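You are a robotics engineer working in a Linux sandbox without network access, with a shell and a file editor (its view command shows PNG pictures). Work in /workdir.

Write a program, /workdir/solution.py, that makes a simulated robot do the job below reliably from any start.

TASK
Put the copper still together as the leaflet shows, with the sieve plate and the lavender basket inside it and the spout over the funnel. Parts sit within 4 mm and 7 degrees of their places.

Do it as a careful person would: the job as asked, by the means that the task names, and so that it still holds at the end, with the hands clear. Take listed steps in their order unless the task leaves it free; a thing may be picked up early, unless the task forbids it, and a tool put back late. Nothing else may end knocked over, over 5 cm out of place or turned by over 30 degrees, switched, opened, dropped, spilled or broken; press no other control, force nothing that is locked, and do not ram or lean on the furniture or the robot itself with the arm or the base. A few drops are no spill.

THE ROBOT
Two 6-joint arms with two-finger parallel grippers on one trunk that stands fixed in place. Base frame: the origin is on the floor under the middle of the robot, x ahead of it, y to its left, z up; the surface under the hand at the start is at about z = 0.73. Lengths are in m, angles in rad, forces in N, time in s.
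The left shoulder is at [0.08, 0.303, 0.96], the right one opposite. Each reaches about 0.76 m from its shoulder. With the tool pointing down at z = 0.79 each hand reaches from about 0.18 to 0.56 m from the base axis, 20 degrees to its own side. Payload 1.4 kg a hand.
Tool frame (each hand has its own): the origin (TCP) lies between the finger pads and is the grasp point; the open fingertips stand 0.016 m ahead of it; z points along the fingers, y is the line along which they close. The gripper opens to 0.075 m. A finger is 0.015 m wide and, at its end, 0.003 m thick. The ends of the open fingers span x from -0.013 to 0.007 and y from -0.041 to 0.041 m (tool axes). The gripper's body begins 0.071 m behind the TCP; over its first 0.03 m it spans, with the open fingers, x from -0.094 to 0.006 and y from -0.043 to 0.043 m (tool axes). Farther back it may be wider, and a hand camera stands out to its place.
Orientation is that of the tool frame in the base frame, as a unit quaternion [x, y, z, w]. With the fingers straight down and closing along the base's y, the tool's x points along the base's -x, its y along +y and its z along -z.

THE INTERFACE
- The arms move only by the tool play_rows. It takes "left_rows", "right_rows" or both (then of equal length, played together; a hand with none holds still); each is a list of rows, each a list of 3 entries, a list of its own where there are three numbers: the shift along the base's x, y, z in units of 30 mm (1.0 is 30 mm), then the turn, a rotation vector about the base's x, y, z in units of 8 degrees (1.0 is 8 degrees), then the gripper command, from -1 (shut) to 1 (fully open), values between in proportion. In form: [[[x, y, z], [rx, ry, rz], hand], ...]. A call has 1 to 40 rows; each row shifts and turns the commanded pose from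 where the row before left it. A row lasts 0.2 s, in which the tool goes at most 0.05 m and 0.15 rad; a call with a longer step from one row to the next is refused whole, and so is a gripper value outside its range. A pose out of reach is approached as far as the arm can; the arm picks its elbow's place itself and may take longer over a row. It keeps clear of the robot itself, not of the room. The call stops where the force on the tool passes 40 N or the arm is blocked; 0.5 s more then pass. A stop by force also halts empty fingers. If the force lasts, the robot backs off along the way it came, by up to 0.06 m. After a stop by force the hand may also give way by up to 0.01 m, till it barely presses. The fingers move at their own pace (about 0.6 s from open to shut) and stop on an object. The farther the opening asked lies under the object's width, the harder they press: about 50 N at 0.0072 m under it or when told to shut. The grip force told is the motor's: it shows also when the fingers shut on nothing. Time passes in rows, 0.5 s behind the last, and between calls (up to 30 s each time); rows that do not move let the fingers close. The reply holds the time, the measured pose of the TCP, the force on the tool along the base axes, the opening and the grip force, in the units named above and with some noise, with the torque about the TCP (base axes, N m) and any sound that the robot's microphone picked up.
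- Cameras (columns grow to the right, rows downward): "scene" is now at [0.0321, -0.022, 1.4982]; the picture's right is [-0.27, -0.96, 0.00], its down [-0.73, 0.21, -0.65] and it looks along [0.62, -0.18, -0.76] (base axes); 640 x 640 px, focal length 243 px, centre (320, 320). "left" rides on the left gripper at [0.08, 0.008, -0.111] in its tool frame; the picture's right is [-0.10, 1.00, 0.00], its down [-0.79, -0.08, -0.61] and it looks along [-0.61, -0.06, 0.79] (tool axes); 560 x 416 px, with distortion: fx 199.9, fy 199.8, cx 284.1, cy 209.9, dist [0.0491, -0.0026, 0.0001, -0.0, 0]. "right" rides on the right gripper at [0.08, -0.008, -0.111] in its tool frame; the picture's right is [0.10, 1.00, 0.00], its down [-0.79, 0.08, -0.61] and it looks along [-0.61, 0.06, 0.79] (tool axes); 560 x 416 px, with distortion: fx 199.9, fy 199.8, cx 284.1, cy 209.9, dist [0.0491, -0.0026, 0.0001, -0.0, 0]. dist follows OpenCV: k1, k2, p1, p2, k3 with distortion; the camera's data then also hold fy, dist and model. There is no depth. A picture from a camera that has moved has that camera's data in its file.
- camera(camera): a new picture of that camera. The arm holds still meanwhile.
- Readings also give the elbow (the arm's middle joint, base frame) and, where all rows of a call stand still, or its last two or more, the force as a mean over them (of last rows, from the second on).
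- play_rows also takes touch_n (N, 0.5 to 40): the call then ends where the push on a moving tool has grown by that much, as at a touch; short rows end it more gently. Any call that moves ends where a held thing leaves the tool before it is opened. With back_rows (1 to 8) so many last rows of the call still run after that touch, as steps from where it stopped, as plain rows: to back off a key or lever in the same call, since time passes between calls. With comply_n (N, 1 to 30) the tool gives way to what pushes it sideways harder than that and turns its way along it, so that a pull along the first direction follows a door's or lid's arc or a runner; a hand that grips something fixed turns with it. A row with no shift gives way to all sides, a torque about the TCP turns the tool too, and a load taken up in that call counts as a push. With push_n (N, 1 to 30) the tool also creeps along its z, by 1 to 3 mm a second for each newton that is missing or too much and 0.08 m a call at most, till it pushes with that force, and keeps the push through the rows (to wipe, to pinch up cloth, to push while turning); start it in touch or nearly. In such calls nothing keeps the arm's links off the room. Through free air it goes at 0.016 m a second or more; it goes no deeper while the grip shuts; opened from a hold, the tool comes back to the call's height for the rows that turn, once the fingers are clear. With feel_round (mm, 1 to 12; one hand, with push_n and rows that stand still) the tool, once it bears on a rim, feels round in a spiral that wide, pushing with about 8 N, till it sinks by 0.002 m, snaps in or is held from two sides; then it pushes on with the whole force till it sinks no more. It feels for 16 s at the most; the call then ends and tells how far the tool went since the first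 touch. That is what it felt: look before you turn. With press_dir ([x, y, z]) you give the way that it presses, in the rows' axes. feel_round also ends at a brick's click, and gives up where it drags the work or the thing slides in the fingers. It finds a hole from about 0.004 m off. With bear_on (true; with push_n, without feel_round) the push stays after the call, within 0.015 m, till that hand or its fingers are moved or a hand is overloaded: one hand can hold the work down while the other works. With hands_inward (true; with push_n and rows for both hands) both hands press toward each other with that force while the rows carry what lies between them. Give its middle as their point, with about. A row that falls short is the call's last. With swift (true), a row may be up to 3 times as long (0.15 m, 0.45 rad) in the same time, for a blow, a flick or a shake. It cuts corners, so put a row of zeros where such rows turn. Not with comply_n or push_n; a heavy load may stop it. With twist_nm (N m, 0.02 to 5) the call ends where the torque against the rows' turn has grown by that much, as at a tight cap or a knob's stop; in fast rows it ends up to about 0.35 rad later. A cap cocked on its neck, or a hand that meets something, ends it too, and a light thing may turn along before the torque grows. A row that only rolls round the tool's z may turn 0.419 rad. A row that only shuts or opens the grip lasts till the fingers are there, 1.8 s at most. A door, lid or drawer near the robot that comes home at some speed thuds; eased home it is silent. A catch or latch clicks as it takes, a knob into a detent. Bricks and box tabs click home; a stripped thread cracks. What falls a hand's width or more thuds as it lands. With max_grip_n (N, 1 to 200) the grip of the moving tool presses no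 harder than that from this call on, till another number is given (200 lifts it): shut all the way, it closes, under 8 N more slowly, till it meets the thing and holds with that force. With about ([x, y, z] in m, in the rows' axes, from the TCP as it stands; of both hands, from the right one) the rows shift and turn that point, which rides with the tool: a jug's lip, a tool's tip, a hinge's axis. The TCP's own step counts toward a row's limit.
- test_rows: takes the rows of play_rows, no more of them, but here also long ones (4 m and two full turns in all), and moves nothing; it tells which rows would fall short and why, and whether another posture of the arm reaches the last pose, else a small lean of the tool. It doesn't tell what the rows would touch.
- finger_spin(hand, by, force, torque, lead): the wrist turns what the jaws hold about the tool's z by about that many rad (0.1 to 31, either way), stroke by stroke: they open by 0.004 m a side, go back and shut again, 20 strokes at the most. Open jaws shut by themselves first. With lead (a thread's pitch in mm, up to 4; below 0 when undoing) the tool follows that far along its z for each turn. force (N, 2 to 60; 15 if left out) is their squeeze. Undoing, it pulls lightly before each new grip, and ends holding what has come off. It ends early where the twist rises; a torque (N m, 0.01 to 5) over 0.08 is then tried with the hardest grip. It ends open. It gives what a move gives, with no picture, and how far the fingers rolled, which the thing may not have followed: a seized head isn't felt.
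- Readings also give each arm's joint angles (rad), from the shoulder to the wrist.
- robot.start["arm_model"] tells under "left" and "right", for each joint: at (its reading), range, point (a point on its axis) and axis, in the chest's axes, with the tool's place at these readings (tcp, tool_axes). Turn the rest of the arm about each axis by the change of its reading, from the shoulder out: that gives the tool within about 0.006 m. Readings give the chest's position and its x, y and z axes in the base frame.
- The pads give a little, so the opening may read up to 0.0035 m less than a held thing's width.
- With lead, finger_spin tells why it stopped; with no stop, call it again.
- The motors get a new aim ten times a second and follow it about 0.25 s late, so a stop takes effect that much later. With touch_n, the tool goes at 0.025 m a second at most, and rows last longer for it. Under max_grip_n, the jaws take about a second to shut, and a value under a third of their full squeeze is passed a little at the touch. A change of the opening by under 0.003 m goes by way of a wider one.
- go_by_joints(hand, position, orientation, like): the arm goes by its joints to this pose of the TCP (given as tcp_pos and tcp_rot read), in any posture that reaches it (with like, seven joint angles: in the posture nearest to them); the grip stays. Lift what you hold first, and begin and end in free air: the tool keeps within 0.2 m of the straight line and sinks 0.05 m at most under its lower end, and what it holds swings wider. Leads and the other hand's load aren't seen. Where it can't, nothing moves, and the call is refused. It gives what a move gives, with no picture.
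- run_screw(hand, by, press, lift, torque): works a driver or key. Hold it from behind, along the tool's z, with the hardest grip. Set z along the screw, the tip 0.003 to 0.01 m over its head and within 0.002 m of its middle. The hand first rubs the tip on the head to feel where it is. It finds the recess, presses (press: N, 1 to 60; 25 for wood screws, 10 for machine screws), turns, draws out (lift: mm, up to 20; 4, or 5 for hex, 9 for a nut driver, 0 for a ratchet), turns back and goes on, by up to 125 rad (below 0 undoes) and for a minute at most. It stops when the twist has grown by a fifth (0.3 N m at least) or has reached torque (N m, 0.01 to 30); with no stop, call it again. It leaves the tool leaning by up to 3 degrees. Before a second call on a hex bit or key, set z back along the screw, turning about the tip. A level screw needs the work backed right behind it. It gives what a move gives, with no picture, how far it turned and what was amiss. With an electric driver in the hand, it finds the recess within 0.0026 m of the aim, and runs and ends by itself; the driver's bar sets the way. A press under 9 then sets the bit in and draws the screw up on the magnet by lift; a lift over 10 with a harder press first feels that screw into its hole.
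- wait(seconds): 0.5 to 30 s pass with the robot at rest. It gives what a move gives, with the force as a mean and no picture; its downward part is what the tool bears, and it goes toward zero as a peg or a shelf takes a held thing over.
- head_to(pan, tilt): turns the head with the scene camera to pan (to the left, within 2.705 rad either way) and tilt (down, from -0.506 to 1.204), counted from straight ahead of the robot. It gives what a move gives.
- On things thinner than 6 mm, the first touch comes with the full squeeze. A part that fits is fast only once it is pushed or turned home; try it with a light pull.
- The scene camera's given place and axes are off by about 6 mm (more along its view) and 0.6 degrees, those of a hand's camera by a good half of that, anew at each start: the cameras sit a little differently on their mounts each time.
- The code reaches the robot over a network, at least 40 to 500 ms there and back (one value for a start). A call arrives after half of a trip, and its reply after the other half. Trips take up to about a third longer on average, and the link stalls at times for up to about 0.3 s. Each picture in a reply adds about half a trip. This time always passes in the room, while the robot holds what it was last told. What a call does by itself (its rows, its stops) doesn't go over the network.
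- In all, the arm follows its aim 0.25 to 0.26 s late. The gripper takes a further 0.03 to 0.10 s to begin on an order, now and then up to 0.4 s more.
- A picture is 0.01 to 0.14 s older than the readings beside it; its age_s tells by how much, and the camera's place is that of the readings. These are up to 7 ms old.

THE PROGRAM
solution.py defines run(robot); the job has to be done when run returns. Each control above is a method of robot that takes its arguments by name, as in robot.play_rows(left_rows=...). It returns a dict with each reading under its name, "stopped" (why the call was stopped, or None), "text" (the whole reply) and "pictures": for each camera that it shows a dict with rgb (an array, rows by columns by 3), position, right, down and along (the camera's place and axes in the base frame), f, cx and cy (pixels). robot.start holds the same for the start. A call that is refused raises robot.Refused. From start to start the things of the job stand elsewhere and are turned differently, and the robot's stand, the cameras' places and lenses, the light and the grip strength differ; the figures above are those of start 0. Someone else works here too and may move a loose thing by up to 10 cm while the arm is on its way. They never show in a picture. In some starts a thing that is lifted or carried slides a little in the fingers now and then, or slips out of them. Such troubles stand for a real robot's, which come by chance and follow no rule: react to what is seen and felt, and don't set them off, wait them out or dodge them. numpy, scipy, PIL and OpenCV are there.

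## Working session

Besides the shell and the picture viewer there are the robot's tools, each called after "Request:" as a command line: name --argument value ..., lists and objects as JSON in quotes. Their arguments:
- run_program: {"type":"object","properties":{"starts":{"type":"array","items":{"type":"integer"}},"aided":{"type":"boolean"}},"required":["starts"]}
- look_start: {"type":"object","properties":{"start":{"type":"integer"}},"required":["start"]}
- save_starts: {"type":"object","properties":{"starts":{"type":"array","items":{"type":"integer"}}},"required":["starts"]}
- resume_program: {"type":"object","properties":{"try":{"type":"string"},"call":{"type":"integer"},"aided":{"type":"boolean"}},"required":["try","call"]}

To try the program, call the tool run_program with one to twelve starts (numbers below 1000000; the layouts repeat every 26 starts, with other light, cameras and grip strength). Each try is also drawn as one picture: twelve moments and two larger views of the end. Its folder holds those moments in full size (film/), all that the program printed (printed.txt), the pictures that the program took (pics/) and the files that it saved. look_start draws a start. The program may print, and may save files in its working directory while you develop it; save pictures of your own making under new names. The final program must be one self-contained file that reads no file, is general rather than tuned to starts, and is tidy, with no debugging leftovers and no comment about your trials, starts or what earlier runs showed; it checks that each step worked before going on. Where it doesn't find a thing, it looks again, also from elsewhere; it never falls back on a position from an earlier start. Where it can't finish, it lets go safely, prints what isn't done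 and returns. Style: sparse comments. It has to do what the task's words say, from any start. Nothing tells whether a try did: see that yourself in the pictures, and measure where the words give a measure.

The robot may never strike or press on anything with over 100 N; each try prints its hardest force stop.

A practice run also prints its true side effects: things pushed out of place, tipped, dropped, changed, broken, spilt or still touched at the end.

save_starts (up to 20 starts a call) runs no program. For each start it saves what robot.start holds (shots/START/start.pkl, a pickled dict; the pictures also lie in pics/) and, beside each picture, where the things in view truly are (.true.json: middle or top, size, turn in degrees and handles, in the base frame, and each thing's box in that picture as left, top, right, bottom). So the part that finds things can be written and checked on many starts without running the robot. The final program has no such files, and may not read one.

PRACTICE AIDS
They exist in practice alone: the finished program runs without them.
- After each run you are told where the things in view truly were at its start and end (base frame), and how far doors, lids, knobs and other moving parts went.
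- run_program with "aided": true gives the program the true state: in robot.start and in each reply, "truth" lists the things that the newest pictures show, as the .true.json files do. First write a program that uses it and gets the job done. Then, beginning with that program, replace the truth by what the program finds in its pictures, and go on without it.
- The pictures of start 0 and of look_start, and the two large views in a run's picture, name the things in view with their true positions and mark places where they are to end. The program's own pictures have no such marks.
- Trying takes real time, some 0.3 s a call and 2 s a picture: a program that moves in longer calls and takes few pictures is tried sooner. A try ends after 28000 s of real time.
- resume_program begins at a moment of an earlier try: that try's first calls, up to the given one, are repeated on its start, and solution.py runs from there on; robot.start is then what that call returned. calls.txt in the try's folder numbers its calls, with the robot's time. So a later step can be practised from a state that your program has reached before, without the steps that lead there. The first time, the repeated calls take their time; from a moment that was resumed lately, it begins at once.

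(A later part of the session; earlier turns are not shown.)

View /tmp/a.png

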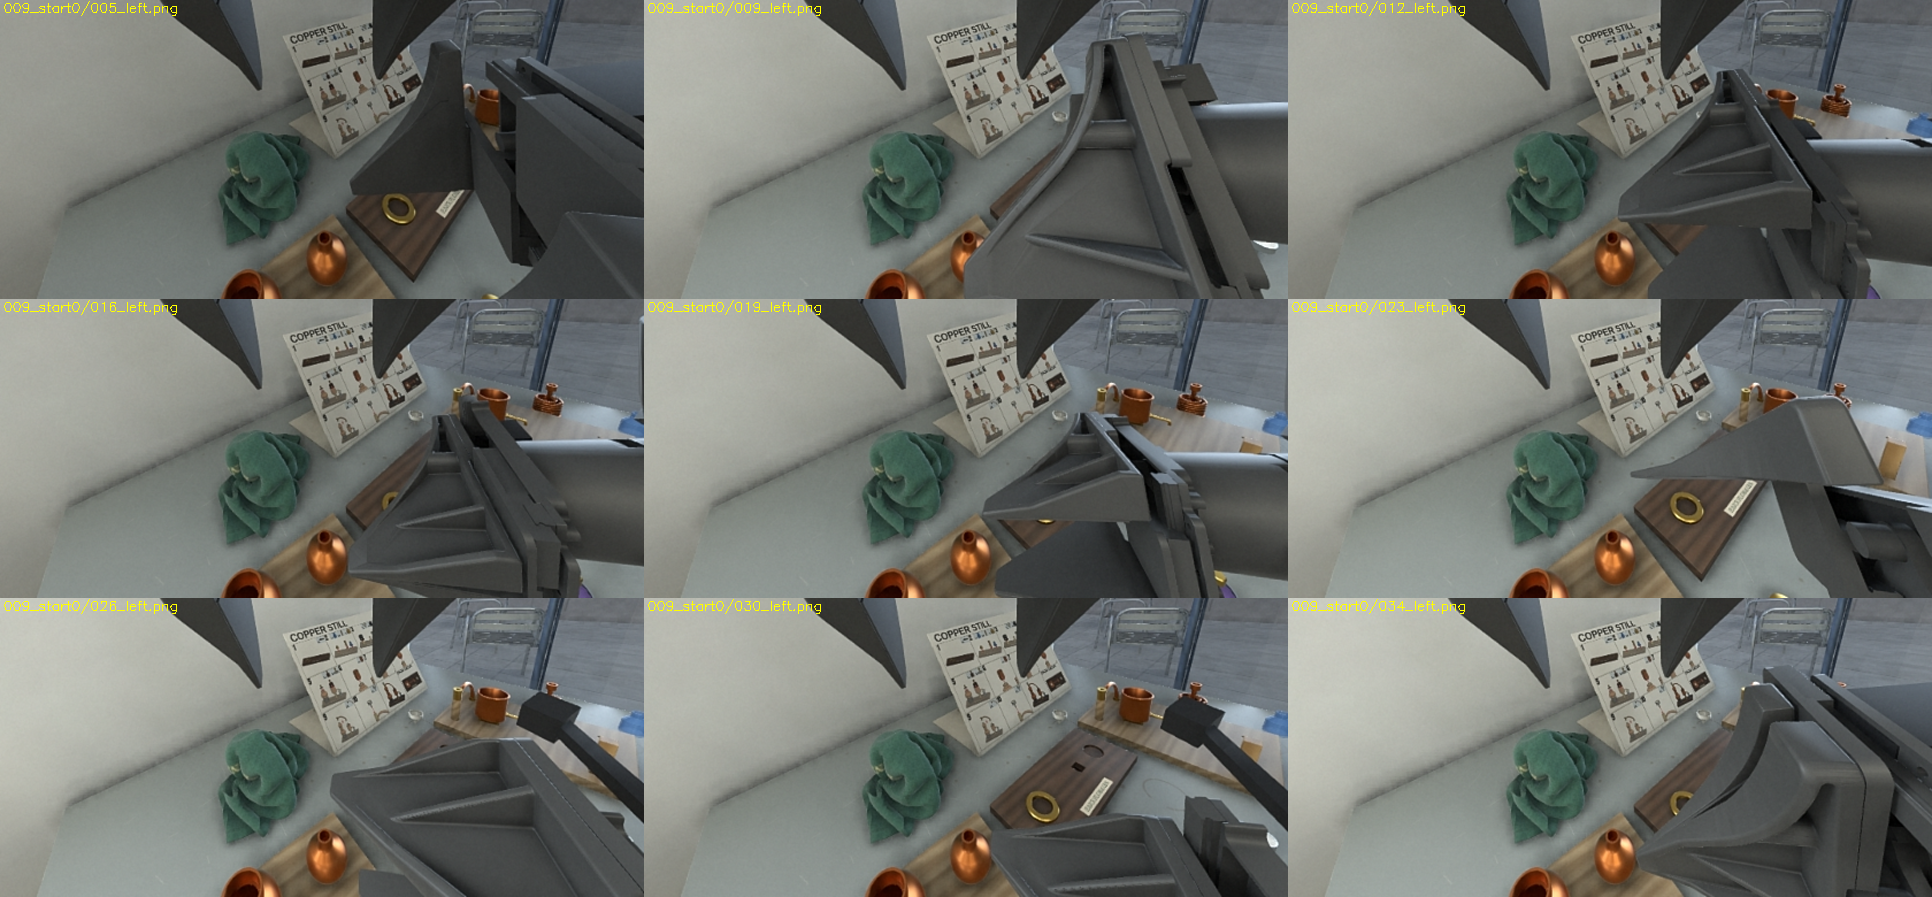

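```bash
cd /workdir; ls; ls dev runs shots | head -100; cat dev/ex.py; cat dev/sfm.py | head -60
```

```text
dev
lay.py
pics
runs
shots
solution.py
start0
dev:
__pycache__
crops.py
errfit.py
ex.py
kin0.py
mont.py
sfm.py

runs:
002_start1
004_start0
005_start0
006_start0
006_start13
006_start15
007_start0
007_start13
007_start14
007_start15
007_start16
007_start17
007_start19
008_start0
009_start0

shots:
0
1
10
11
12
13
14
15
16
17
18
19
2
20
21
22
23
24
25
26
27
28
29
3
4
5
6
7
8
9
import numpy as np, pickle, time, cv2
from scipy.spatial.transform import Rotation as Rot
np.set_printoptions(precision=4,suppress=True,linewidth=170)
DOWN=np.diag([-1.,1,-1])
SIDE={'left':1,'right':-1}
def rx(a): return Rot.from_euler('x',a).as_matrix()
def ry(a): return Rot.from_euler('y',a).as_matrix()
def rz(a): return Rot.from_euler('z',a).as_matrix()
def T_(R,p):
    T=np.eye(4);T[:3,:3]=R;T[:3,3]=p;return T
def ori(head,tilt,roll=0):
    return rz(np.radians(head))@ry(-np.radians(tilt))@DOWN@rz(np.radians(roll))
FA=np.hypot(.245,.06);FO=np.arctan2(.06,.245)
LO=np.array([-2.5,-1.53,.035,-1.535,-1.535,-2.059]);HI=np.array([2.5,2.05,3.05,1.535,1.535,2.059])
def canon(h,q):
    s=SIDE[h];return np.array([-s*q[0],q[1],q[3],q[4],s*(q[5]-np.pi/2),s*q[6]])
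def fk(h,q):
    A=rz(q[0]);p=np.array([.06,.3*SIDE[h],.96])+A@[.02,0,0]
    p=p+A@ry(q[1])@[0,0,.264];p=p+A@ry(q[1]+q[2]-np.pi/2)@[.245,0,.06]
    B=A@ry(q[1]+q[2]+q[3]-np.pi);p=p+B@[0,0,-.074];R=B@rx(q[4])@rz(q[5])@DOWN
    return T_(R,p+R@[.044,0,.1663])
def ik(h,T,margin=0.03):
    R=T[:3,:3];W=T[:3,3]-R@[.044,0,.1663]-[.06,.3*SIDE[h],.96]
    a=np.arctan2(W[1],W[0]);ph,b5,b6=Rot.from_matrix(rz(-a)@R@DOWN).as_euler('YXZ')
    r=np.hypot(W[0],W[1])-.02+.074*np.sin(ph);z=W[2]+.074*np.cos(ph);d=np.hypot(r,z)
    c=(d*d-.264**2-FA**2)/(2*.264*FA)
    if abs(c)>.985: return None
    e=np.arccos(c);q2=np.arctan2(r,z)-np.arctan2(FA*np.sin(e),.264+FA*np.cos(e));q3=e+FO
    q=np.array([a,q2,q3,ph+np.pi-q2-q3,b5,b6])
    return q if np.all(q>LO+margin) and np.all(q<HI-margin) else None
CAM={'left':T_(np.array([[-0.0978,0.9952,0.0004],[-0.7877,-0.0773,-0.6112],[-0.6083,-0.0602,0.7915]]).T,[.080,.008,-.1113]),
     'right':T_(np.array([[0.0967,0.9953,0.],[-0.7877,0.0764,-0.6114],[-0.6084,0.0592,0.7914]]).T,[.080,-.008,-.1113])}
for c in CAM.values(): c[:3,:3]=Rot.from_matrix(c[:3,:3]).as_matrix()
def pose(r,h): return T_(Rot.from_quat(r[h+'_tcp_rot']).as_matrix(),r[h+'_tcp_pos'])
class Bot:
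    def __init__(s,robot):
        s.robot=robot;s.r=dict(robot.start);s.g={h:2*s.r[h+'_grip_width']/.075-1 for h in SIDE};s.log=[];s.truth={}
        s.g={h:float(np.clip(v,-1,1)) for h,v in s.g.items()}
        s.note(robot.start)
    def note(s,r):
        s.r.update(r)
        for t in r.get('truth',[]): s.truth[t['name']]=t
        return r
    def T(s,h): return pose(s.r,h)
    def q(s,h): return canon(h,s.r[h+'_joint angles'])
    def path(s,h,Ts,still=0,**kw):
        rows=[];P=s.T(h)
        for T in Ts:
            rows.append([list((T[:3,3]-P[:3,3])/.03),list(np.degrees(Rot.from_matrix(T[:3,:3]@P[:3,:3].T).as_rotvec())/8),s.g[h]]);P=T
        rows+=[[[0,0,0],[0,0,0],s.g[h]]]*still
        for i in range(0,len(rows),40): r=s.note(s.robot.play_rows(**{h+'_rows':rows[i:i+40]},**kw))
        if r['stopped']: print('STOP',r['stopped'])
        return r
    def line(s,h,T,step=.03,still=1,**kw):
        P=s.T(h);d=T[:3,3]-P[:3,3];w=Rot.from_matrix(T[:3,:3]@P[:3,:3].T).as_rotvec()
        n=int(max(np.linalg.norm(d)/step,np.linalg.norm(w)/.12))+1
        return s.path(h,[T_(Rot.from_rotvec(w*k/n).as_matrix()@P[:3,:3],P[:3,3]+d*k/n) for k in range(1,n+1)],still,**kw)
    def joint(s,h,T,zmin=0,still=2):
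        q0=s.q(h);q1=ik(h,T,0.0)
        n=2
        while True:
            Ts=[fk(h,q0+(q1-q0)*k/n) for k in range(1,n+1)];L=[s.T(h)]+Ts
            if all(np.linalg.norm(a[:3,3]-b[:3,3])<.04 and Rot.from_matrix(a[:3,:3]@b[:3,:3].T).magnitude()<.135 for a,b in zip(L,L[1:])): break
            n+=1
        return s.path(h,Ts,still)
    def grip(s,h,g,n=1,**kw):
        s.g[h]=g;return s.path(h,[],n,**kw)
    def pic(s,c,tag=''):
        r=s.note(s.robot.camera(camera=c));p=r['pictures'][c]
        s.log.append(dict(cam=c,tag=tag,pic=p,truth=r.get('truth'),q={h:s.q(h) for h in SIDE},T={h:s.T(h) for h in SIDE},w={h:s.r[h+'_grip_width'] for h in SIDE},t=s.r['t']))
        return p
    def save(s): pickle.dump(s.log,open('log.pkl','wb'))
import sys,pickle,numpy as np,cv2
sys.path.insert(0,'/workdir/dev')
from ex import *
from scipy.optimize import least_squares
from scipy.sparse import lil_matrix,coo_matrix
def camT(p):
    return T_(Rot.from_matrix(np.array([p['right'],p['down'],p['along']]).T).as_matrix(),p['position'])
def KD(p): return np.array([[p['f'],0,p['cx']],[0,p.get('fy',p['f']),p['cy']],[0,0,1]]),np.array(p.get('dist',np.zeros(5)),float)
def tracks(L):
    sift=cv2.SIFT_create(contrastThreshold=.012,enable_precise_upscale=True);F=[]
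    masks={}
    for c in ['left','right']:
        S=np.array([e['pic']['rgb'].mean(2) for e in L if e['cam']==c])
        if len(S):
            m=(np.percentile(S,75,axis=0)<85)|(np.arange(416)[:,None]>300)&(abs(np.arange(560)-270)<130)
            m[:165]=0;masks[c]=255-255*cv2.dilate(m.astype(np.uint8),np.ones((13,13)))
    for e in L:
        p=e['pic'];g=cv2.cvtColor(p['rgb'],cv2.COLOR_RGB2GRAY)
        hsv=cv2.cvtColor(p['rgb'],cv2.COLOR_RGB2HSV);m=masks[e['cam']].copy()
        m[cv2.dilate(((hsv[...,1]>150)&(hsv[...,2]>60)).astype(np.uint8),np.ones((7,7)))>0]=0
        k,d=sift.detectAndCompute(g,m);K,D=KD(p)
        u=cv2.undistortPoints(np.array([x.pt for x in k])[:,None],K,D)[:,0]
        d=np.sqrt(d/d.sum(1,keepdims=True));F.append((u,d))
    par={}
    def find(a):
        while par.setdefault(a,a)!=a: par[a]=par[par[a]];a=par[a]
        return a
    for i in range(len(L)):
        for j in range(i):
            (u,d),(v,e)=F[i],F[j];S=d@e.T;b=S.argmax(1);s=np.sort(S,1)[:,-2:]
            ok=(np.sqrt(np.maximum(2-2*s[:,1],0))<.75*np.sqrt(2-2*s[:,0]))&(S.argmax(0)[b]==np.arange(len(u)))
            a=np.nonzero(ok)[0];b=b[ok]
            if len(a)<20: continue
            E,m=cv2.findEssentialMat(u[a],v[b],np.eye(3),cv2.USAC_MAGSAC,.999,1/200)
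            if m is None or m.sum()<18: continue
            for x,y in zip(a[m[:,0]>0],b[m[:,0]>0]): par[find((i,x))]=find((j,y))
    G={}
    for a in list(par): G.setdefault(find(a),[]).append(a)
    out=[]
    for g in G.values():
        c=np.bincount([i for i,x in g]);g=[(i,x) for i,x in g if c[i]==1]
        if len(g)>=4: out.append([(i,*F[i][0][x]) for i,x in g])
    return out
def tri(Ts,ci,pi,uv,n):
    d=np.einsum('nij,nj->ni',Ts[ci,:3,:3],np.c_[uv,np.ones(len(uv))]);d/=np.linalg.norm(d,axis=1)[:,None]
    P=np.eye(3)-d[:,:,None]*d[:,None];A=np.zeros((n,3,3));b=np.zeros((n,3))
    np.add.at(A,pi,P);np.add.at(b,pi,np.einsum('nij,nj->ni',P,Ts[ci,:3,3]))
    return np.linalg.solve(A+1e-9*np.eye(3),b[...,None])[...,0]
def skew(v):
    S=np.zeros(v.shape[:-1]+(3,3));S[...,0,1]=-v[...,2];S[...,0,2]=v[...,1];S[...,1,2]=-v[...,0];return S-np.swapaxes(S,-1,-2)
def ba(T0,tr,sp=.01,sr=.07):
    ci=np.array([o[0] for t in tr for o in t]);pi=np.array([k for k,t in enumerate(tr) for o in t]);uv=np.array([o[1:] for t in tr for o in t])
    Ts=T0.copy();X=tri(Ts,ci,pi,uv,len(tr));nc=len(Ts);n=len(tr)
    for it,c in enumerate([30]*4+[10]*4+[3]*5+[1]*6+[.5]*10):
        if it in (4,8): X=tri(Ts,ci,pi,uv,n)
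        R=Ts[ci,:3,:3];D=X[pi]-Ts[ci,:3,3];Y=np.einsum('nji,nj->ni',R,D);z=np.maximum(Y[:,2],.03)
        r=(Y[:,:2]/z[:,None]-uv)*200;e=np.linalg.norm(r,axis=1);w=(Y[:,2]>.03)/(1+(e/c)**2)/max(c,.3)**2
        Jp=np.zeros((len(r),2,3));Jp[:,0,0]=Jp[:,1,1]=1/z;Jp[:,:,2]=-Y[:,:2]/z[:,None]**2;Jp=200*Jp@R.transpose(0,2,1)
        Jc=np.concatenate([-Jp,Jp@skew(D)],2)
        U=np.zeros((nc,6,6));V=np.zeros((n,3,3));gc=np.zeros((nc,6));gp=np.zeros((n,3));W=np.zeros((nc,n,6,3))
```

View /workdir/start0/pics/000_scene.png

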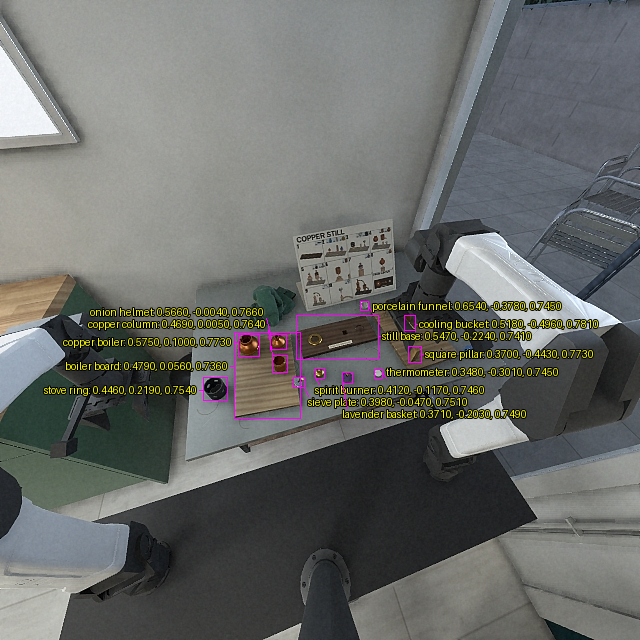

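```bash
cd /workdir; cat dev/crops.py; cat dev/mont.py; cat dev/errfit.py; cat lay.py; ls pics; cat solution.py; ls runs/007_start0 runs/007_start16; ls runs/007_start0/pics | wc -l
```

```text
import sys,pickle,numpy as np,cv2
sys.path.insert(0,'/workdir/dev')
from sfm import camT,KD
out,S=sys.argv[1],int(sys.argv[2]);pats=sys.argv[3].split(',');ims=[]
for pat in pats:
  for d in sys.argv[4:]:
    L=pickle.load(open(f'runs/{d}/log.pkl','rb'))
    for i,e in enumerate(L):
        if pat not in e['tag']: continue
        t=[t for t in e['truth'] if t['name']==e['tag']]
        if not t: continue
        t=t[0];p=e['pic'];T=camT(p);K,D=KD(p);Y=T[:3,:3].T@(np.array(t['centre'])-T[:3,3]);r=np.linalg.norm(Y)
        z=Y/r;up=T[:3,:3].T@[0,0,1];x=np.cross(z,up);x/=np.linalg.norm(x);y=np.cross(z,x)
        f=S/2/((max(t['size'])*.62+.012)/r);Kn=np.array([[f,0,S/2],[0,f,S/2],[0,0,1]])
        m=cv2.initUndistortRectifyMap(K,D,np.array([x,y,z]),Kn,(S,S),cv2.CV_32FC1)
        im=cv2.remap(p['rgb'][...,::-1],m[0],m[1],cv2.INTER_CUBIC);im=(255*(im/255)**.8).astype(np.uint8);cv2.putText(im,f'{d[4:]} {i}',(3,12),0,.45,(0,255,255),1);ims.append(im)
cols=1900//S;M=np.zeros((S*((len(ims)+cols-1)//cols),S*cols,3),np.uint8)
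for k,i in enumerate(ims): M[k//cols*S:k//cols*S+S,k%cols*S:k%cols*S+S]=i
cv2.imwrite(out,M)
import sys,cv2,numpy as np
# usage: mont.py out scale cols rot files...
out,sc,cols,rot=sys.argv[1],float(sys.argv[2]),int(sys.argv[3]),int(sys.argv[4])
ims=[]
for f in sys.argv[5:]:
    crop=None
    if ':' in f: f,c=f.split(':');crop=[int(x) for x in c.split(',')]
    im=cv2.imread(f)
    if crop: im=im[crop[1]:crop[3],crop[0]:crop[2]]
    if rot: im=im[::-1,::-1]
    im=cv2.resize(im,None,fx=sc,fy=sc,interpolation=cv2.INTER_CUBIC if sc>1 else cv2.INTER_AREA)
    cv2.putText(im,'/'.join(f.split('/')[-3::2]),(3,12),0,.45,(0,255,255),1);ims.append(im)
H=max(i.shape[0] for i in ims);W=max(i.shape[1] for i in ims)
M=np.zeros((H*((len(ims)+cols-1)//cols),W*cols,3),np.uint8)
for k,i in enumerate(ims): M[k//cols*H:k//cols*H+i.shape[0],k%cols*W:k%cols*W+i.shape[1]]=i
cv2.imwrite(out,M)
import sys,pickle,numpy as np
sys.path.insert(0,'/workdir/dev')
from sfm import *
def ex6(x): return T_(Rot.from_rotvec(x[3:]).as_matrix(),x[:3])
def feats(q):
    # gravity torque shapes
    a=q[1];b=q[1]+q[2]-np.pi/2;c=q[1]+q[2]+q[3]-np.pi
    t4=-np.sin(c)*np.cos(q[4]);t3=np.cos(b)*.245*1.6+np.sin(b)*.06*1.6+.13*t4;t2=t3+np.sin(a)*.264*3
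    return t2,t3,.13*t4,.06*np.sin(q[4])*np.cos(c)
def model(h,q,x,mode):
    f=feats(q);dq=x[:6].copy()
    dq[1]+=x[12]*f[0];dq[2]+=x[13]*f[1];dq[3]+=x[14]*f[2];dq[4]+=x[15]*f[3]
    dq+=x[16:22]*(q-[0,.3,1.5,.9,0,0])
    T=fk(h,q+dq);B=T_(np.eye(3),[.06,.3*SIDE[h],.96])
    return B@ex6(x[22:28])@np.linalg.inv(B)@T@CAM[h]@ex6(x[6:12])
for d in sys.argv[1:]:
    L=[e for e in pickle.load(open(d+'/log.pkl','rb')) if e['cam']!='scene'];Ts,X,cnt,ob,U=pickle.load(open(d+'/sfm.pkl','rb'))
    idx=[i for i in range(len(L)) if cnt[i]>90]
    Q={}
    for h in SIDE:
        I=[i for i in range(len(L)) if L[i]['cam']==h]
        M=np.array([np.linalg.inv(fk(h,L[i]['q'][h]))@camT(L[i]['pic']) for i in I]);C=T_(Rot.from_matrix(M[:,:3,:3]).mean().as_matrix(),M[:,:3,3].mean(0))
        for i in I:
            q=ik(h,camT(L[i]['pic'])@np.linalg.inv(C),-.1);Q[i]=q if q is not None else L[i]['q'][h]
    for mode,use in [('off+cam',range(12)),('+flex',range(16)),('+scale',range(22)),('+flex+base',list(range(16))+list(range(22,28))),('all',range(28))]:
        use=list(use);n=len(use)
        def unpack(v):
            x={}
            for k,h in enumerate(SIDE): x[h]=np.zeros(28);x[h][use]=v[7+k*n:7+k*n+n]
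            return x
        def res(v):
            x=unpack(v);G=ex6(v[:6]);r=[]
            for i in idx:
                h=L[i]['cam'];A=model(h,Q[i],x[h],mode);B=Ts[i].copy();B[:3,3]=(B[:3,3]-[.4,0,.9])*(1+v[6]);B=G@B;B[:3,3]+=[.4,0,.9]
                r.append(np.r_[(A-B)[:3,3]*1000,np.degrees(Rot.from_matrix(A[:3,:3]@B[:3,:3].T).as_rotvec())*5])
            return np.r_[np.ravel(r),v*10]
        s=least_squares(res,np.zeros(7+2*n),loss='soft_l1');r=s.fun[:6*len(idx)].reshape(-1,6)
        print(d,mode,'rms mm',r[:,:3].std(0).round(2),'deg',(r[:,3:].std(0)/5).round(3),'gauge',s.x[:7].round(4))
        if mode in('+flex','all'):
            for h,x in unpack(s.x).items(): print('   ',h,'off',np.degrees(x[:6]).round(2),'cam',(x[6:9]*1e3).round(1),np.degrees(x[9:12]).round(2),'flex',x[12:16].round(3),x[16:22].round(3),x[22:].round(3))
import json,sys,glob,pickle
D={}
for s in sorted(int(p.split('/')[1]) for p in glob.glob('shots/*')):
    T={}
    for c in ['scene','left','right']:
        for t in json.load(open(f'shots/{s}/pics/000_{c}.true.json'))['things']: T[t['name']]=t
    D[s]=T
names=sorted({n for T in D.values() for n in T})
for n in names:
    print(n)
    print('   '+' | '.join('%d: %.2f %.2f z%.3f y%d'%(s,*T[n]['centre'],T[n]['yaw'])+(' T%d'%T[n]['tilt'] if T[n]['tilt'] else '') for s,T in D.items() if n in T))
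import sys; sys.path.insert(0,'/workdir/dev')
from ex import *
def run(robot):
    b=Bot(robot);rng=np.random.default_rng(1)
    b.joint('right',T_(ori(30,75,0),[.5,-.15,.96]))
    b.joint('left',T_(ori(-35,35,0),[.49,.03,1.07]))
    for roll,g in [(0,1),(45,1),(90,1),(90,-1),(110,0),(-45,1),(-90,1),(-90,-1),(0,-1)]:
        b.g['right']=g
        b.joint('right',T_(ori(40,80,roll),[.45,.04,.96]),still=3);b.pic('left','grip');b.pic('right','own')
    b.joint('left',T_(ori(-10,15,0),[.4,.25,1.0]))
    h='right';b.g[h]=1
    data=[]
    for T in [T_(ori(10,20),[.48,-.2,.9]),T_(ori(30,0),[.38,-.1,.9])]:
        b.joint(h,T);C=T.copy();q=ik(h,T);q0=q.copy()
        def send(qs):
            nonlocal C
            rows=[]
            for q in qs:
                N=fk(h,q);rows.append([list((N[:3,3]-C[:3,3])/.03),list(np.degrees(Rot.from_matrix(N[:3,:3]@C[:3,:3].T).as_rotvec())/8),1]);C=N
            r=b.note(robot.play_rows(right_rows=rows));data.append((qs,b.q(h),b.T(h),r['right_contact_force']))
            return (b.T(h)-C)[:3,3]*1000,(b.q(h)-qs[-1])*1000
        for k in range(8):
            d=rng.normal(size=6)*.02;send([q0+d]*2)
            print('plain',*send([q0]*2))
        for k in range(8):
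            d=rng.normal(size=6)*.02;send([q0+d]*2)
            a=np.array([1,1,-1.5,1.5,1.5,1.5])*.012
            print('dither',*send([q0+a*s for s in [1,1,-.75,-.75,.55,.55,-.4,-.4,.28,.28,-.18,-.18,.1,.1,0,0]]))
        for j in range(4):
            for s in [1,2,3,4,5,6,7,8,7,6,5,4,3,2,1,0,-1,-2,-1,0]:
                q=q0.copy();q[j]+=s*.002;e=send([q]);print('j',j,s*2,((b.q(h)-q0)*1000).round(0),e[0].round(1))
    pickle.dump(data,open('fric.pkl','wb'))
    b.save()
runs/007_start0:
calls.txt
film
film.png
log.pkl
pics
printed.txt
solution.py

runs/007_start16:
calls.txt
film
film.png
log.pkl
pics
printed.txt
solution.py
162
```

```bash
cd /workdir; cat runs/007_start0/solution.py; python3 dev/crops.py pics/a.png 310 boiler,column,helmet,bucket 007_start16; python3 - <<'E'
import pickle,collections
for d in ['007_start0','007_start16']:
    L=pickle.load(open(f'runs/{d}/log.pkl','rb'))
    print(d,collections.Counter((e['tag'],e['cam']) for e in L))
    print(L[0]['truth'])
E
```

```text
import sys; sys.path.insert(0,'/workdir/dev')
from ex import *
PTS=np.array([[x,y,z] for x,ys,z in [(0,.045,.018),(-.02,.06,-.03),(.01,.085,-.07),(-.095,.085,-.07),(-.095,.05,-.1),(.105,.03,-.095),(.105,.03,-.13),(.06,.03,-.095),(.08,.03,-.15),(.02,.03,-.16)] for y in (-ys,-ys/2,0,ys/2,ys)])
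def clear(b,T):
    P=PTS@T[:3,:3].T+T[:3,3]
    if P[:,2].min()<.765: return False
    if np.any((P[:,0]<.2)&(P[:,2]<.9)): return False
    if P[:,1].min()<b.ymin or P[:,0].max()>b.xmax: return False
    for n,t in b.truth.items():
        if 'size' not in t or 'board' in n or 'base' in n or 'leaflet' in n: continue
        if np.any((np.linalg.norm(P[:,:2]-t['centre'][:2],axis=1)<max(t['size'][:2] if not t['tilt'] else t['size'])/2+.03)&(P[:,2]<t['foot_top_z'][1]+.018)): return False
    return True
def run(robot):
    b=Bot(robot);rng=np.random.default_rng(1)
    park={h:fk(h,np.array([SIDE[h]*.1,-.3,2.05,1.2,0,0])) for h in SIDE}
    for h in SIDE: b.joint(h,park[h])
    robot.head_to(pan=-.2,tilt=1.0);b.pic('scene');b.pic('left');b.pic('right')
    sw=b.truth['square pillar']['centre'];b.ymin=sw[1]-.26;b.xmax=sw[0]+.33
    tilted=[n for n,t in b.truth.items() if t.get('tilt',0)>50]
    names=tilted or [n for n,t in b.truth.items() if 'size' in t and 'board' not in n and 'leaf' not in n]
    def up(h):
        T=b.T(h).copy()
        if T[2,3]<.92: T[2,3]=.93;b.line(h,T,still=0)
    for n in sorted(names,key=lambda n:b.truth[n]['centre'][1]):
        t=b.truth[n];c=np.array(t['centre']);h='left' if c[1]>0 else 'right';o='left' if h=='right' else 'right'
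        if np.linalg.norm(b.T(o)[:3,3]-park[o][:3,3])>.03: up(o);b.joint(o,park[o])
        C=[]
        for k in range(3000):
            az=np.degrees(np.arctan2(c[1]-.3*SIDE[h],c[0]-.06))
            R=ori(az+rng.uniform(-100,100),rng.uniform(-15,75),rng.uniform(-20,20));dist=rng.uniform(.075,.2)+max(t['size'])*.5
            d=CAM[h][:3,:3]@[rng.uniform(-.3,.3),rng.uniform(-.65,-.3),1];d/=np.linalg.norm(d)
            T=T_(R,c-R@(CAM[h][:3,3]+d*dist));U=T.copy();U[2,3]=max(.93,U[2,3])
            if ik(h,T,.08) is None or ik(h,U,.05) is None or not clear(b,T): continue
            C.append((R@d,dist,T,U))
        got=[]
        for k in range(7 if tilted else 5):
            if not C: break
            sc=[min([np.linalg.norm(v-g) for g in got]+[.7])-7*dist for v,dist,T,U in C]
            v,dist,T,U=C.pop(int(np.argmax(sc)));got.append(v)
            up(h);b.joint(h,U,still=0);b.line(h,T,still=2);b.pic(h,n)
    for h in SIDE: up(h);b.joint(h,park[h])
    b.save()
007_start0 Counter({('blue receiving flask', 'right'): 5, ('cooling coil', 'right'): 5, ('swan neck', 'right'): 5, ('cooling bucket', 'right'): 5, ('square pillar', 'right'): 5, ('porcelain funnel', 'right'): 5, ('thermometer', 'right'): 5, ('still base', 'right'): 5, ('lavender basket', 'right'): 5, ('spirit burner', 'right'): 5, ('sieve plate', 'right'): 5, ('onion helmet', 'right'): 5, ('copper column', 'left'): 5, ('copper boiler', 'left'): 5, ('stove ring', 'left'): 5, ('', 'scene'): 1, ('', 'left'): 1, ('', 'right'): 1})
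[{'name': 'still base', 'centre': [0.547, -0.224, 0.741], 'size': [0.29, 0.12, 0.022], 'yaw': -89.0, 'tilt': 0, 'foot_top_z': [0.73, 0.752]}, {'name': 'spirit burner', 'centre': [0.412, -0.117, 0.746], 'size': [0.03, 0.03, 0.032], 'yaw': -32.0, 'tilt': 0, 'foot_top_z': [0.73, 0.762]}, {'name': 'stove ring', 'centre': [0.446, 0.219, 0.754], 'size': [0.058, 0.057, 0.048], 'yaw': -94.0, 'tilt': 0, 'foot_top_z': [0.73, 0.778]}, {'name': 'copper boiler', 'centre': [0.575, 0.1, 0.773], 'size': [0.074, 0.074, 0.07], 'yaw': -95.0, 'tilt': 0, 'foot_top_z': [0.738, 0.808]}, {'name': 'sieve plate', 'centre': [0.398, -0.047, 0.751], 'size': [0.034, 0.034, 0.027], 'yaw': 150.0, 'tilt': 41, 'foot_top_z': [0.725, 0.776]}, {'name': 'copper column', 'centre': [0.469, 0.005, 0.764], 'size': [0.043, 0.043, 0.052], 'yaw': -95.0, 'tilt': 0, 'foot_top_z': [0.738, 0.79]}, {'name': 'lavender basket', 'centre': [0.371, -0.203, 0.749], 'size': [0.034, 0.034, 0.038], 'yaw': -60.0, 'tilt': 0, 'foot_top_z': [0.73, 0.768]}, {'name': 'onion helmet', 'centre': [0.566, -0.004, 0.766], 'size': [0.056, 0.056, 0.056], 'yaw': -95.0, 'tilt': 0, 'foot_top_z': [0.738, 0.794]}, {'name': 'square pillar', 'centre': [0.37, -0.443, 0.773], 'size': [0.018, 0.018, 0.078], 'yaw': -87.0, 'tilt': 0, 'foot_top_z': [0.734, 0.812]}, {'name': 'blue receiving flask', 'centre': [0.343, -0.655, 0.754], 'size': [0.034, 0.034, 0.048], 'yaw': -134.0, 'tilt': 0, 'foot_top_z': [0.73, 0.778]}, {'name': 'porcelain funnel', 'centre': [0.654, -0.378, 0.745], 'size': [0.034, 0.034, 0.03], 'yaw': 126.0, 'tilt': 0, 'foot_top_z': [0.73, 0.76]}, {'name': 'cooling bucket', 'centre': [0.518, -0.496, 0.781], 'size': [0.094, 0.057, 0.07], 'yaw': -166.0, 'tilt': 0, 'foot_top_z': [0.746, 0.816]}, {'name': 'cooling coil', 'centre': [0.465, -0.638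, 0.769], 'size': [0.05, 0.05, 0.078], 'yaw': 104.0, 'tilt': 0, 'foot_top_z': [0.73, 0.808]}, {'name': 'swan neck', 'centre': [0.591, -0.499, 0.782], 'size': [0.137, 0.018, 0.091], 'yaw': -87.0, 'tilt': 0, 'foot_top_z': [0.737, 0.828]}, {'name': 'thermometer', 'centre': [0.348, -0.301, 0.745], 'size': [0.026, 0.026, 0.031], 'yaw': -158.0, 'tilt': 0, 'foot_top_z': [0.73, 0.761]}, {'name': 'cooler board', 'centre': [0.479, -0.506, 0.766], 'size': [0.2, 0.29, 0.072], 'yaw': -87.0, 'tilt': 0, 'foot_top_z': [0.73, 0.802]}]
007_start16 Counter({('porcelain funnel', 'right'): 5, ('blue receiving flask', 'right'): 5, ('thermometer', 'right'): 5, ('swan neck', 'right'): 5, ('cooling bucket', 'right'): 5, ('square pillar', 'right'): 5, ('cooling coil', 'right'): 5, ('still base', 'right'): 5, ('onion helmet', 'left'): 5, ('spirit burner', 'left'): 5, ('lavender basket', 'left'): 5, ('sieve plate', 'left'): 5, ('stove ring', 'left'): 5, ('copper boiler', 'left'): 5, ('copper column', 'left'): 5, ('', 'scene'): 1, ('', 'left'): 1, ('', 'right'): 1})
[{'name': 'still base', 'centre': [0.376, -0.025, 0.741], 'size': [0.29, 0.12, 0.022], 'yaw': -95.0, 'tilt': 0, 'foot_top_z': [0.73, 0.752]}, {'name': 'spirit burner', 'centre': [0.412, 0.226, 0.758], 'size': [0.03, 0.03, 0.032], 'yaw': -32.0, 'tilt': 0, 'foot_top_z': [0.742, 0.774]}, {'name': 'stove ring', 'centre': [0.51, 0.328, 0.766], 'size': [0.058, 0.057, 0.048], 'yaw': -149.0, 'tilt': 0, 'foot_top_z': [0.742, 0.79]}, {'name': 'copper boiler', 'centre': [0.659, 0.395, 0.765], 'size': [0.074, 0.074, 0.07], 'yaw': -146.0, 'tilt': 0, 'foot_top_z': [0.73, 0.8]}, {'name': 'sieve plate', 'centre': [0.408, 0.299, 0.755], 'size': [0.034, 0.034, 0.027], 'yaw': -92.0, 'tilt': 0, 'foot_top_z': [0.742, 0.769]}, {'name': 'copper column', 'centre':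 [0.371, 0.448, 0.756], 'size': [0.043, 0.043, 0.052], 'yaw': -77.0, 'tilt': 0, 'foot_top_z': [0.73, 0.782]}, {'name': 'lavender basket', 'centre': [0.579, 0.234, 0.761], 'size': [0.034, 0.034, 0.038], 'yaw': 21.0, 'tilt': 0, 'foot_top_z': [0.742, 0.78]}, {'name': 'onion helmet', 'centre': [0.526, 0.081, 0.758], 'size': [0.056, 0.056, 0.056], 'yaw': -8.0, 'tilt': 0, 'foot_top_z': [0.73, 0.786]}, {'name': 'square pillar', 'centre': [0.33, -0.24, 0.773], 'size': [0.018, 0.018, 0.078], 'yaw': -90.0, 'tilt': 0, 'foot_top_z': [0.734, 0.812]}, {'name': 'blue receiving flask', 'centre': [0.505, -0.402, 0.77], 'size': [0.034, 0.034, 0.048], 'yaw': 16.0, 'tilt': 0, 'foot_top_z': [0.746, 0.794]}, {'name': 'porcelain funnel', 'centre': [0.446, -0.458, 0.745], 'size': [0.034, 0.034, 0.03], 'yaw': 161.0, 'tilt': 0, 'foot_top_z': [0.73, 0.76]}, {'name': 'cooling bucket', 'centre': [0.466, -0.254, 0.781], 'size': [0.094, 0.057, 0.07], 'yaw': -65.0, 'tilt': 0, 'foot_top_z': [0.746, 0.816]}, {'name': 'cooling coil', 'centre': [0.59, -0.054, 0.769], 'size': [0.05, 0.05, 0.078], 'yaw': -170.0, 'tilt': 0, 'foot_top_z': [0.73, 0.808]}, {'name': 'swan neck', 'centre': [0.547, -0.31, 0.782], 'size': [0.137, 0.018, 0.091], 'yaw': -90.0, 'tilt': 0, 'foot_top_z': [0.737, 0.828]}, {'name': 'thermometer', 'centre': [0.33, -0.365, 0.748], 'size': [0.026, 0.026, 0.031], 'yaw': -90.0, 'tilt': 0, 'foot_top_z': [0.733, 0.764]}, {'name': 'cooler board', 'centre': [0.435, -0.31, 0.766], 'size': [0.2, 0.29, 0.072], 'yaw': -90.0, 'tilt': 0, 'foot_top_z': [0.73, 0.802]}]
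```

View /workdir/pics/a.png

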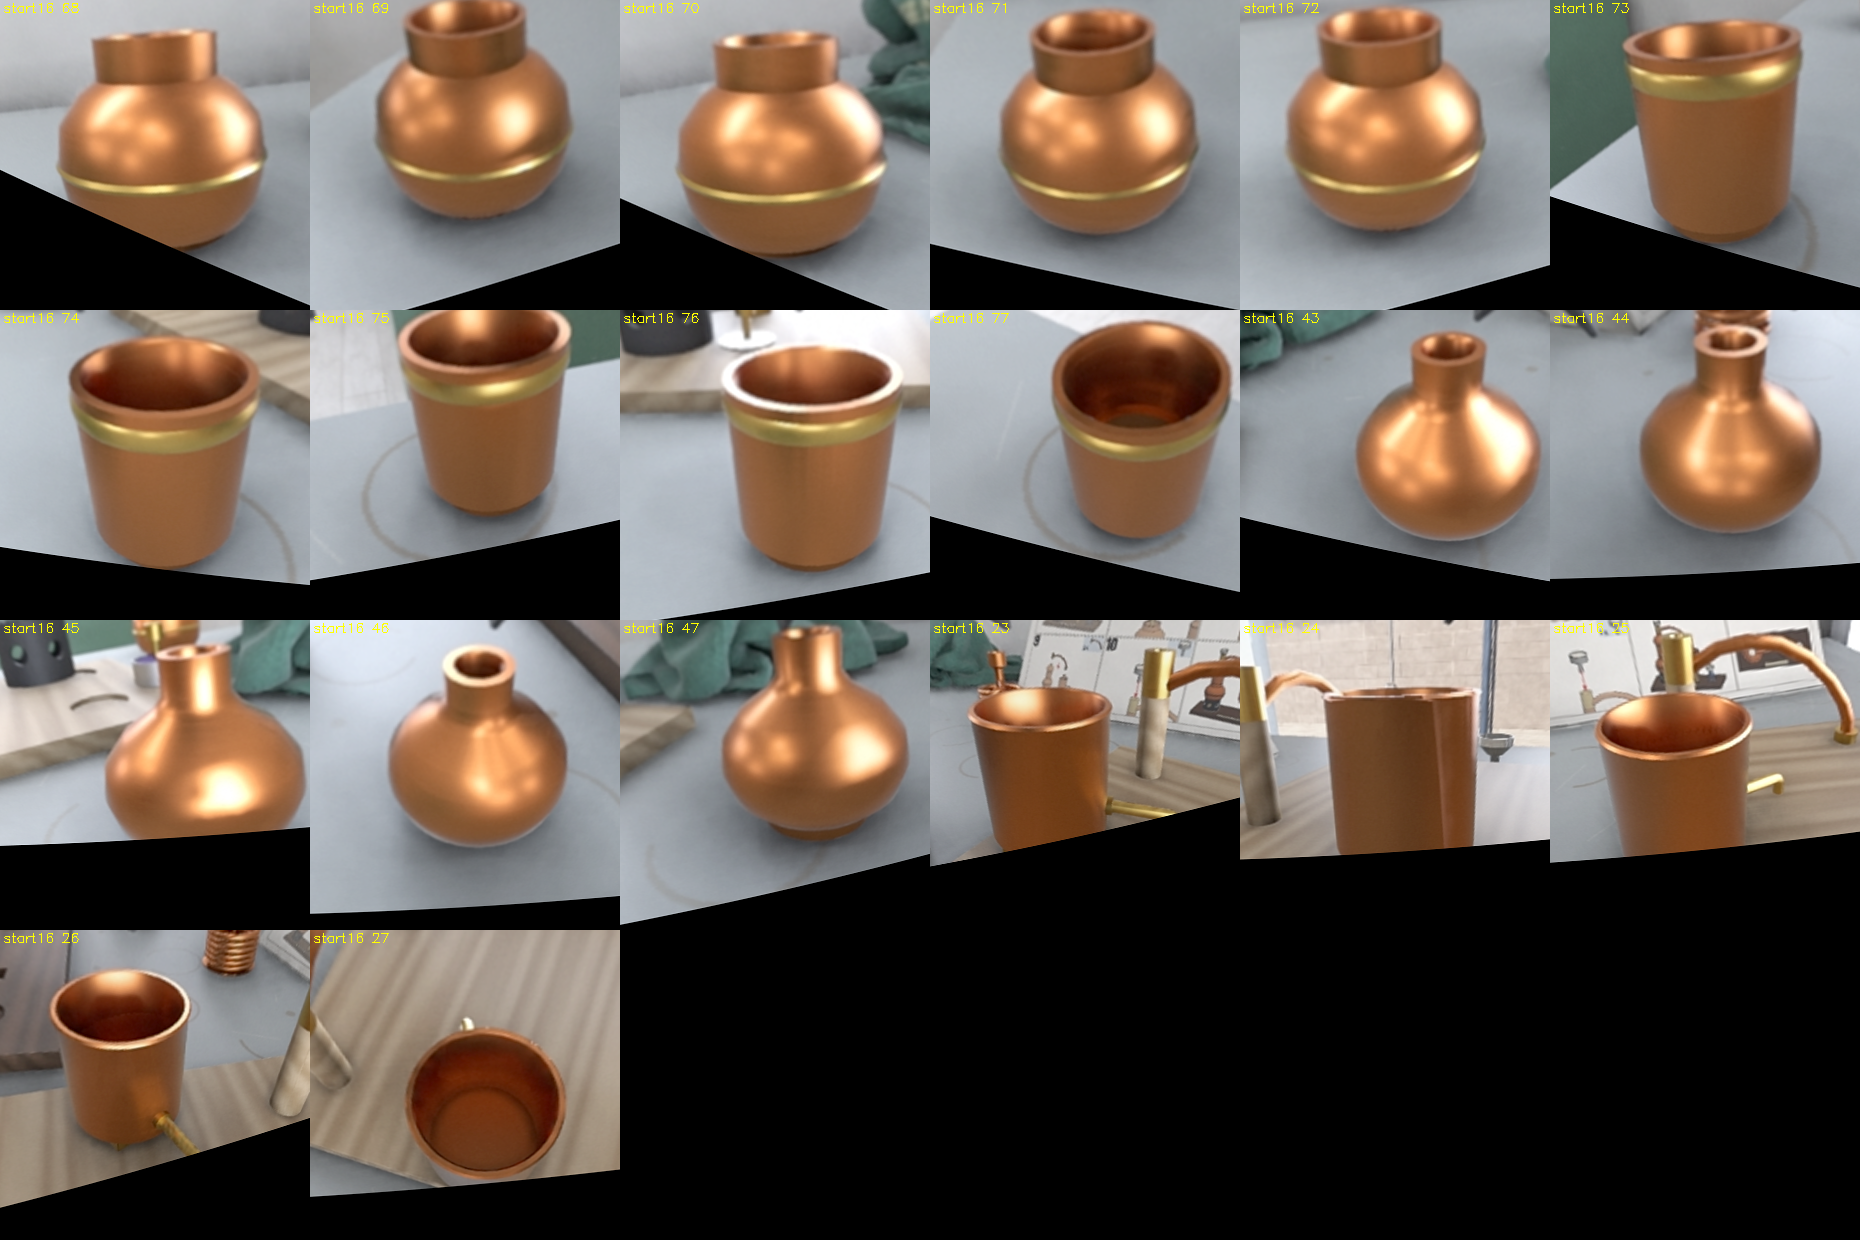

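```bash
cd /workdir; python3 dev/crops.py pics/a.png 190 burner,stove,sieve,basket,flask,funnel,thermo,coil,pillar 007_start16 007_start0; python3 dev/crops.py pics/b.png 380 swan,base 007_start16 007_start0
```

```text
(no output)
```

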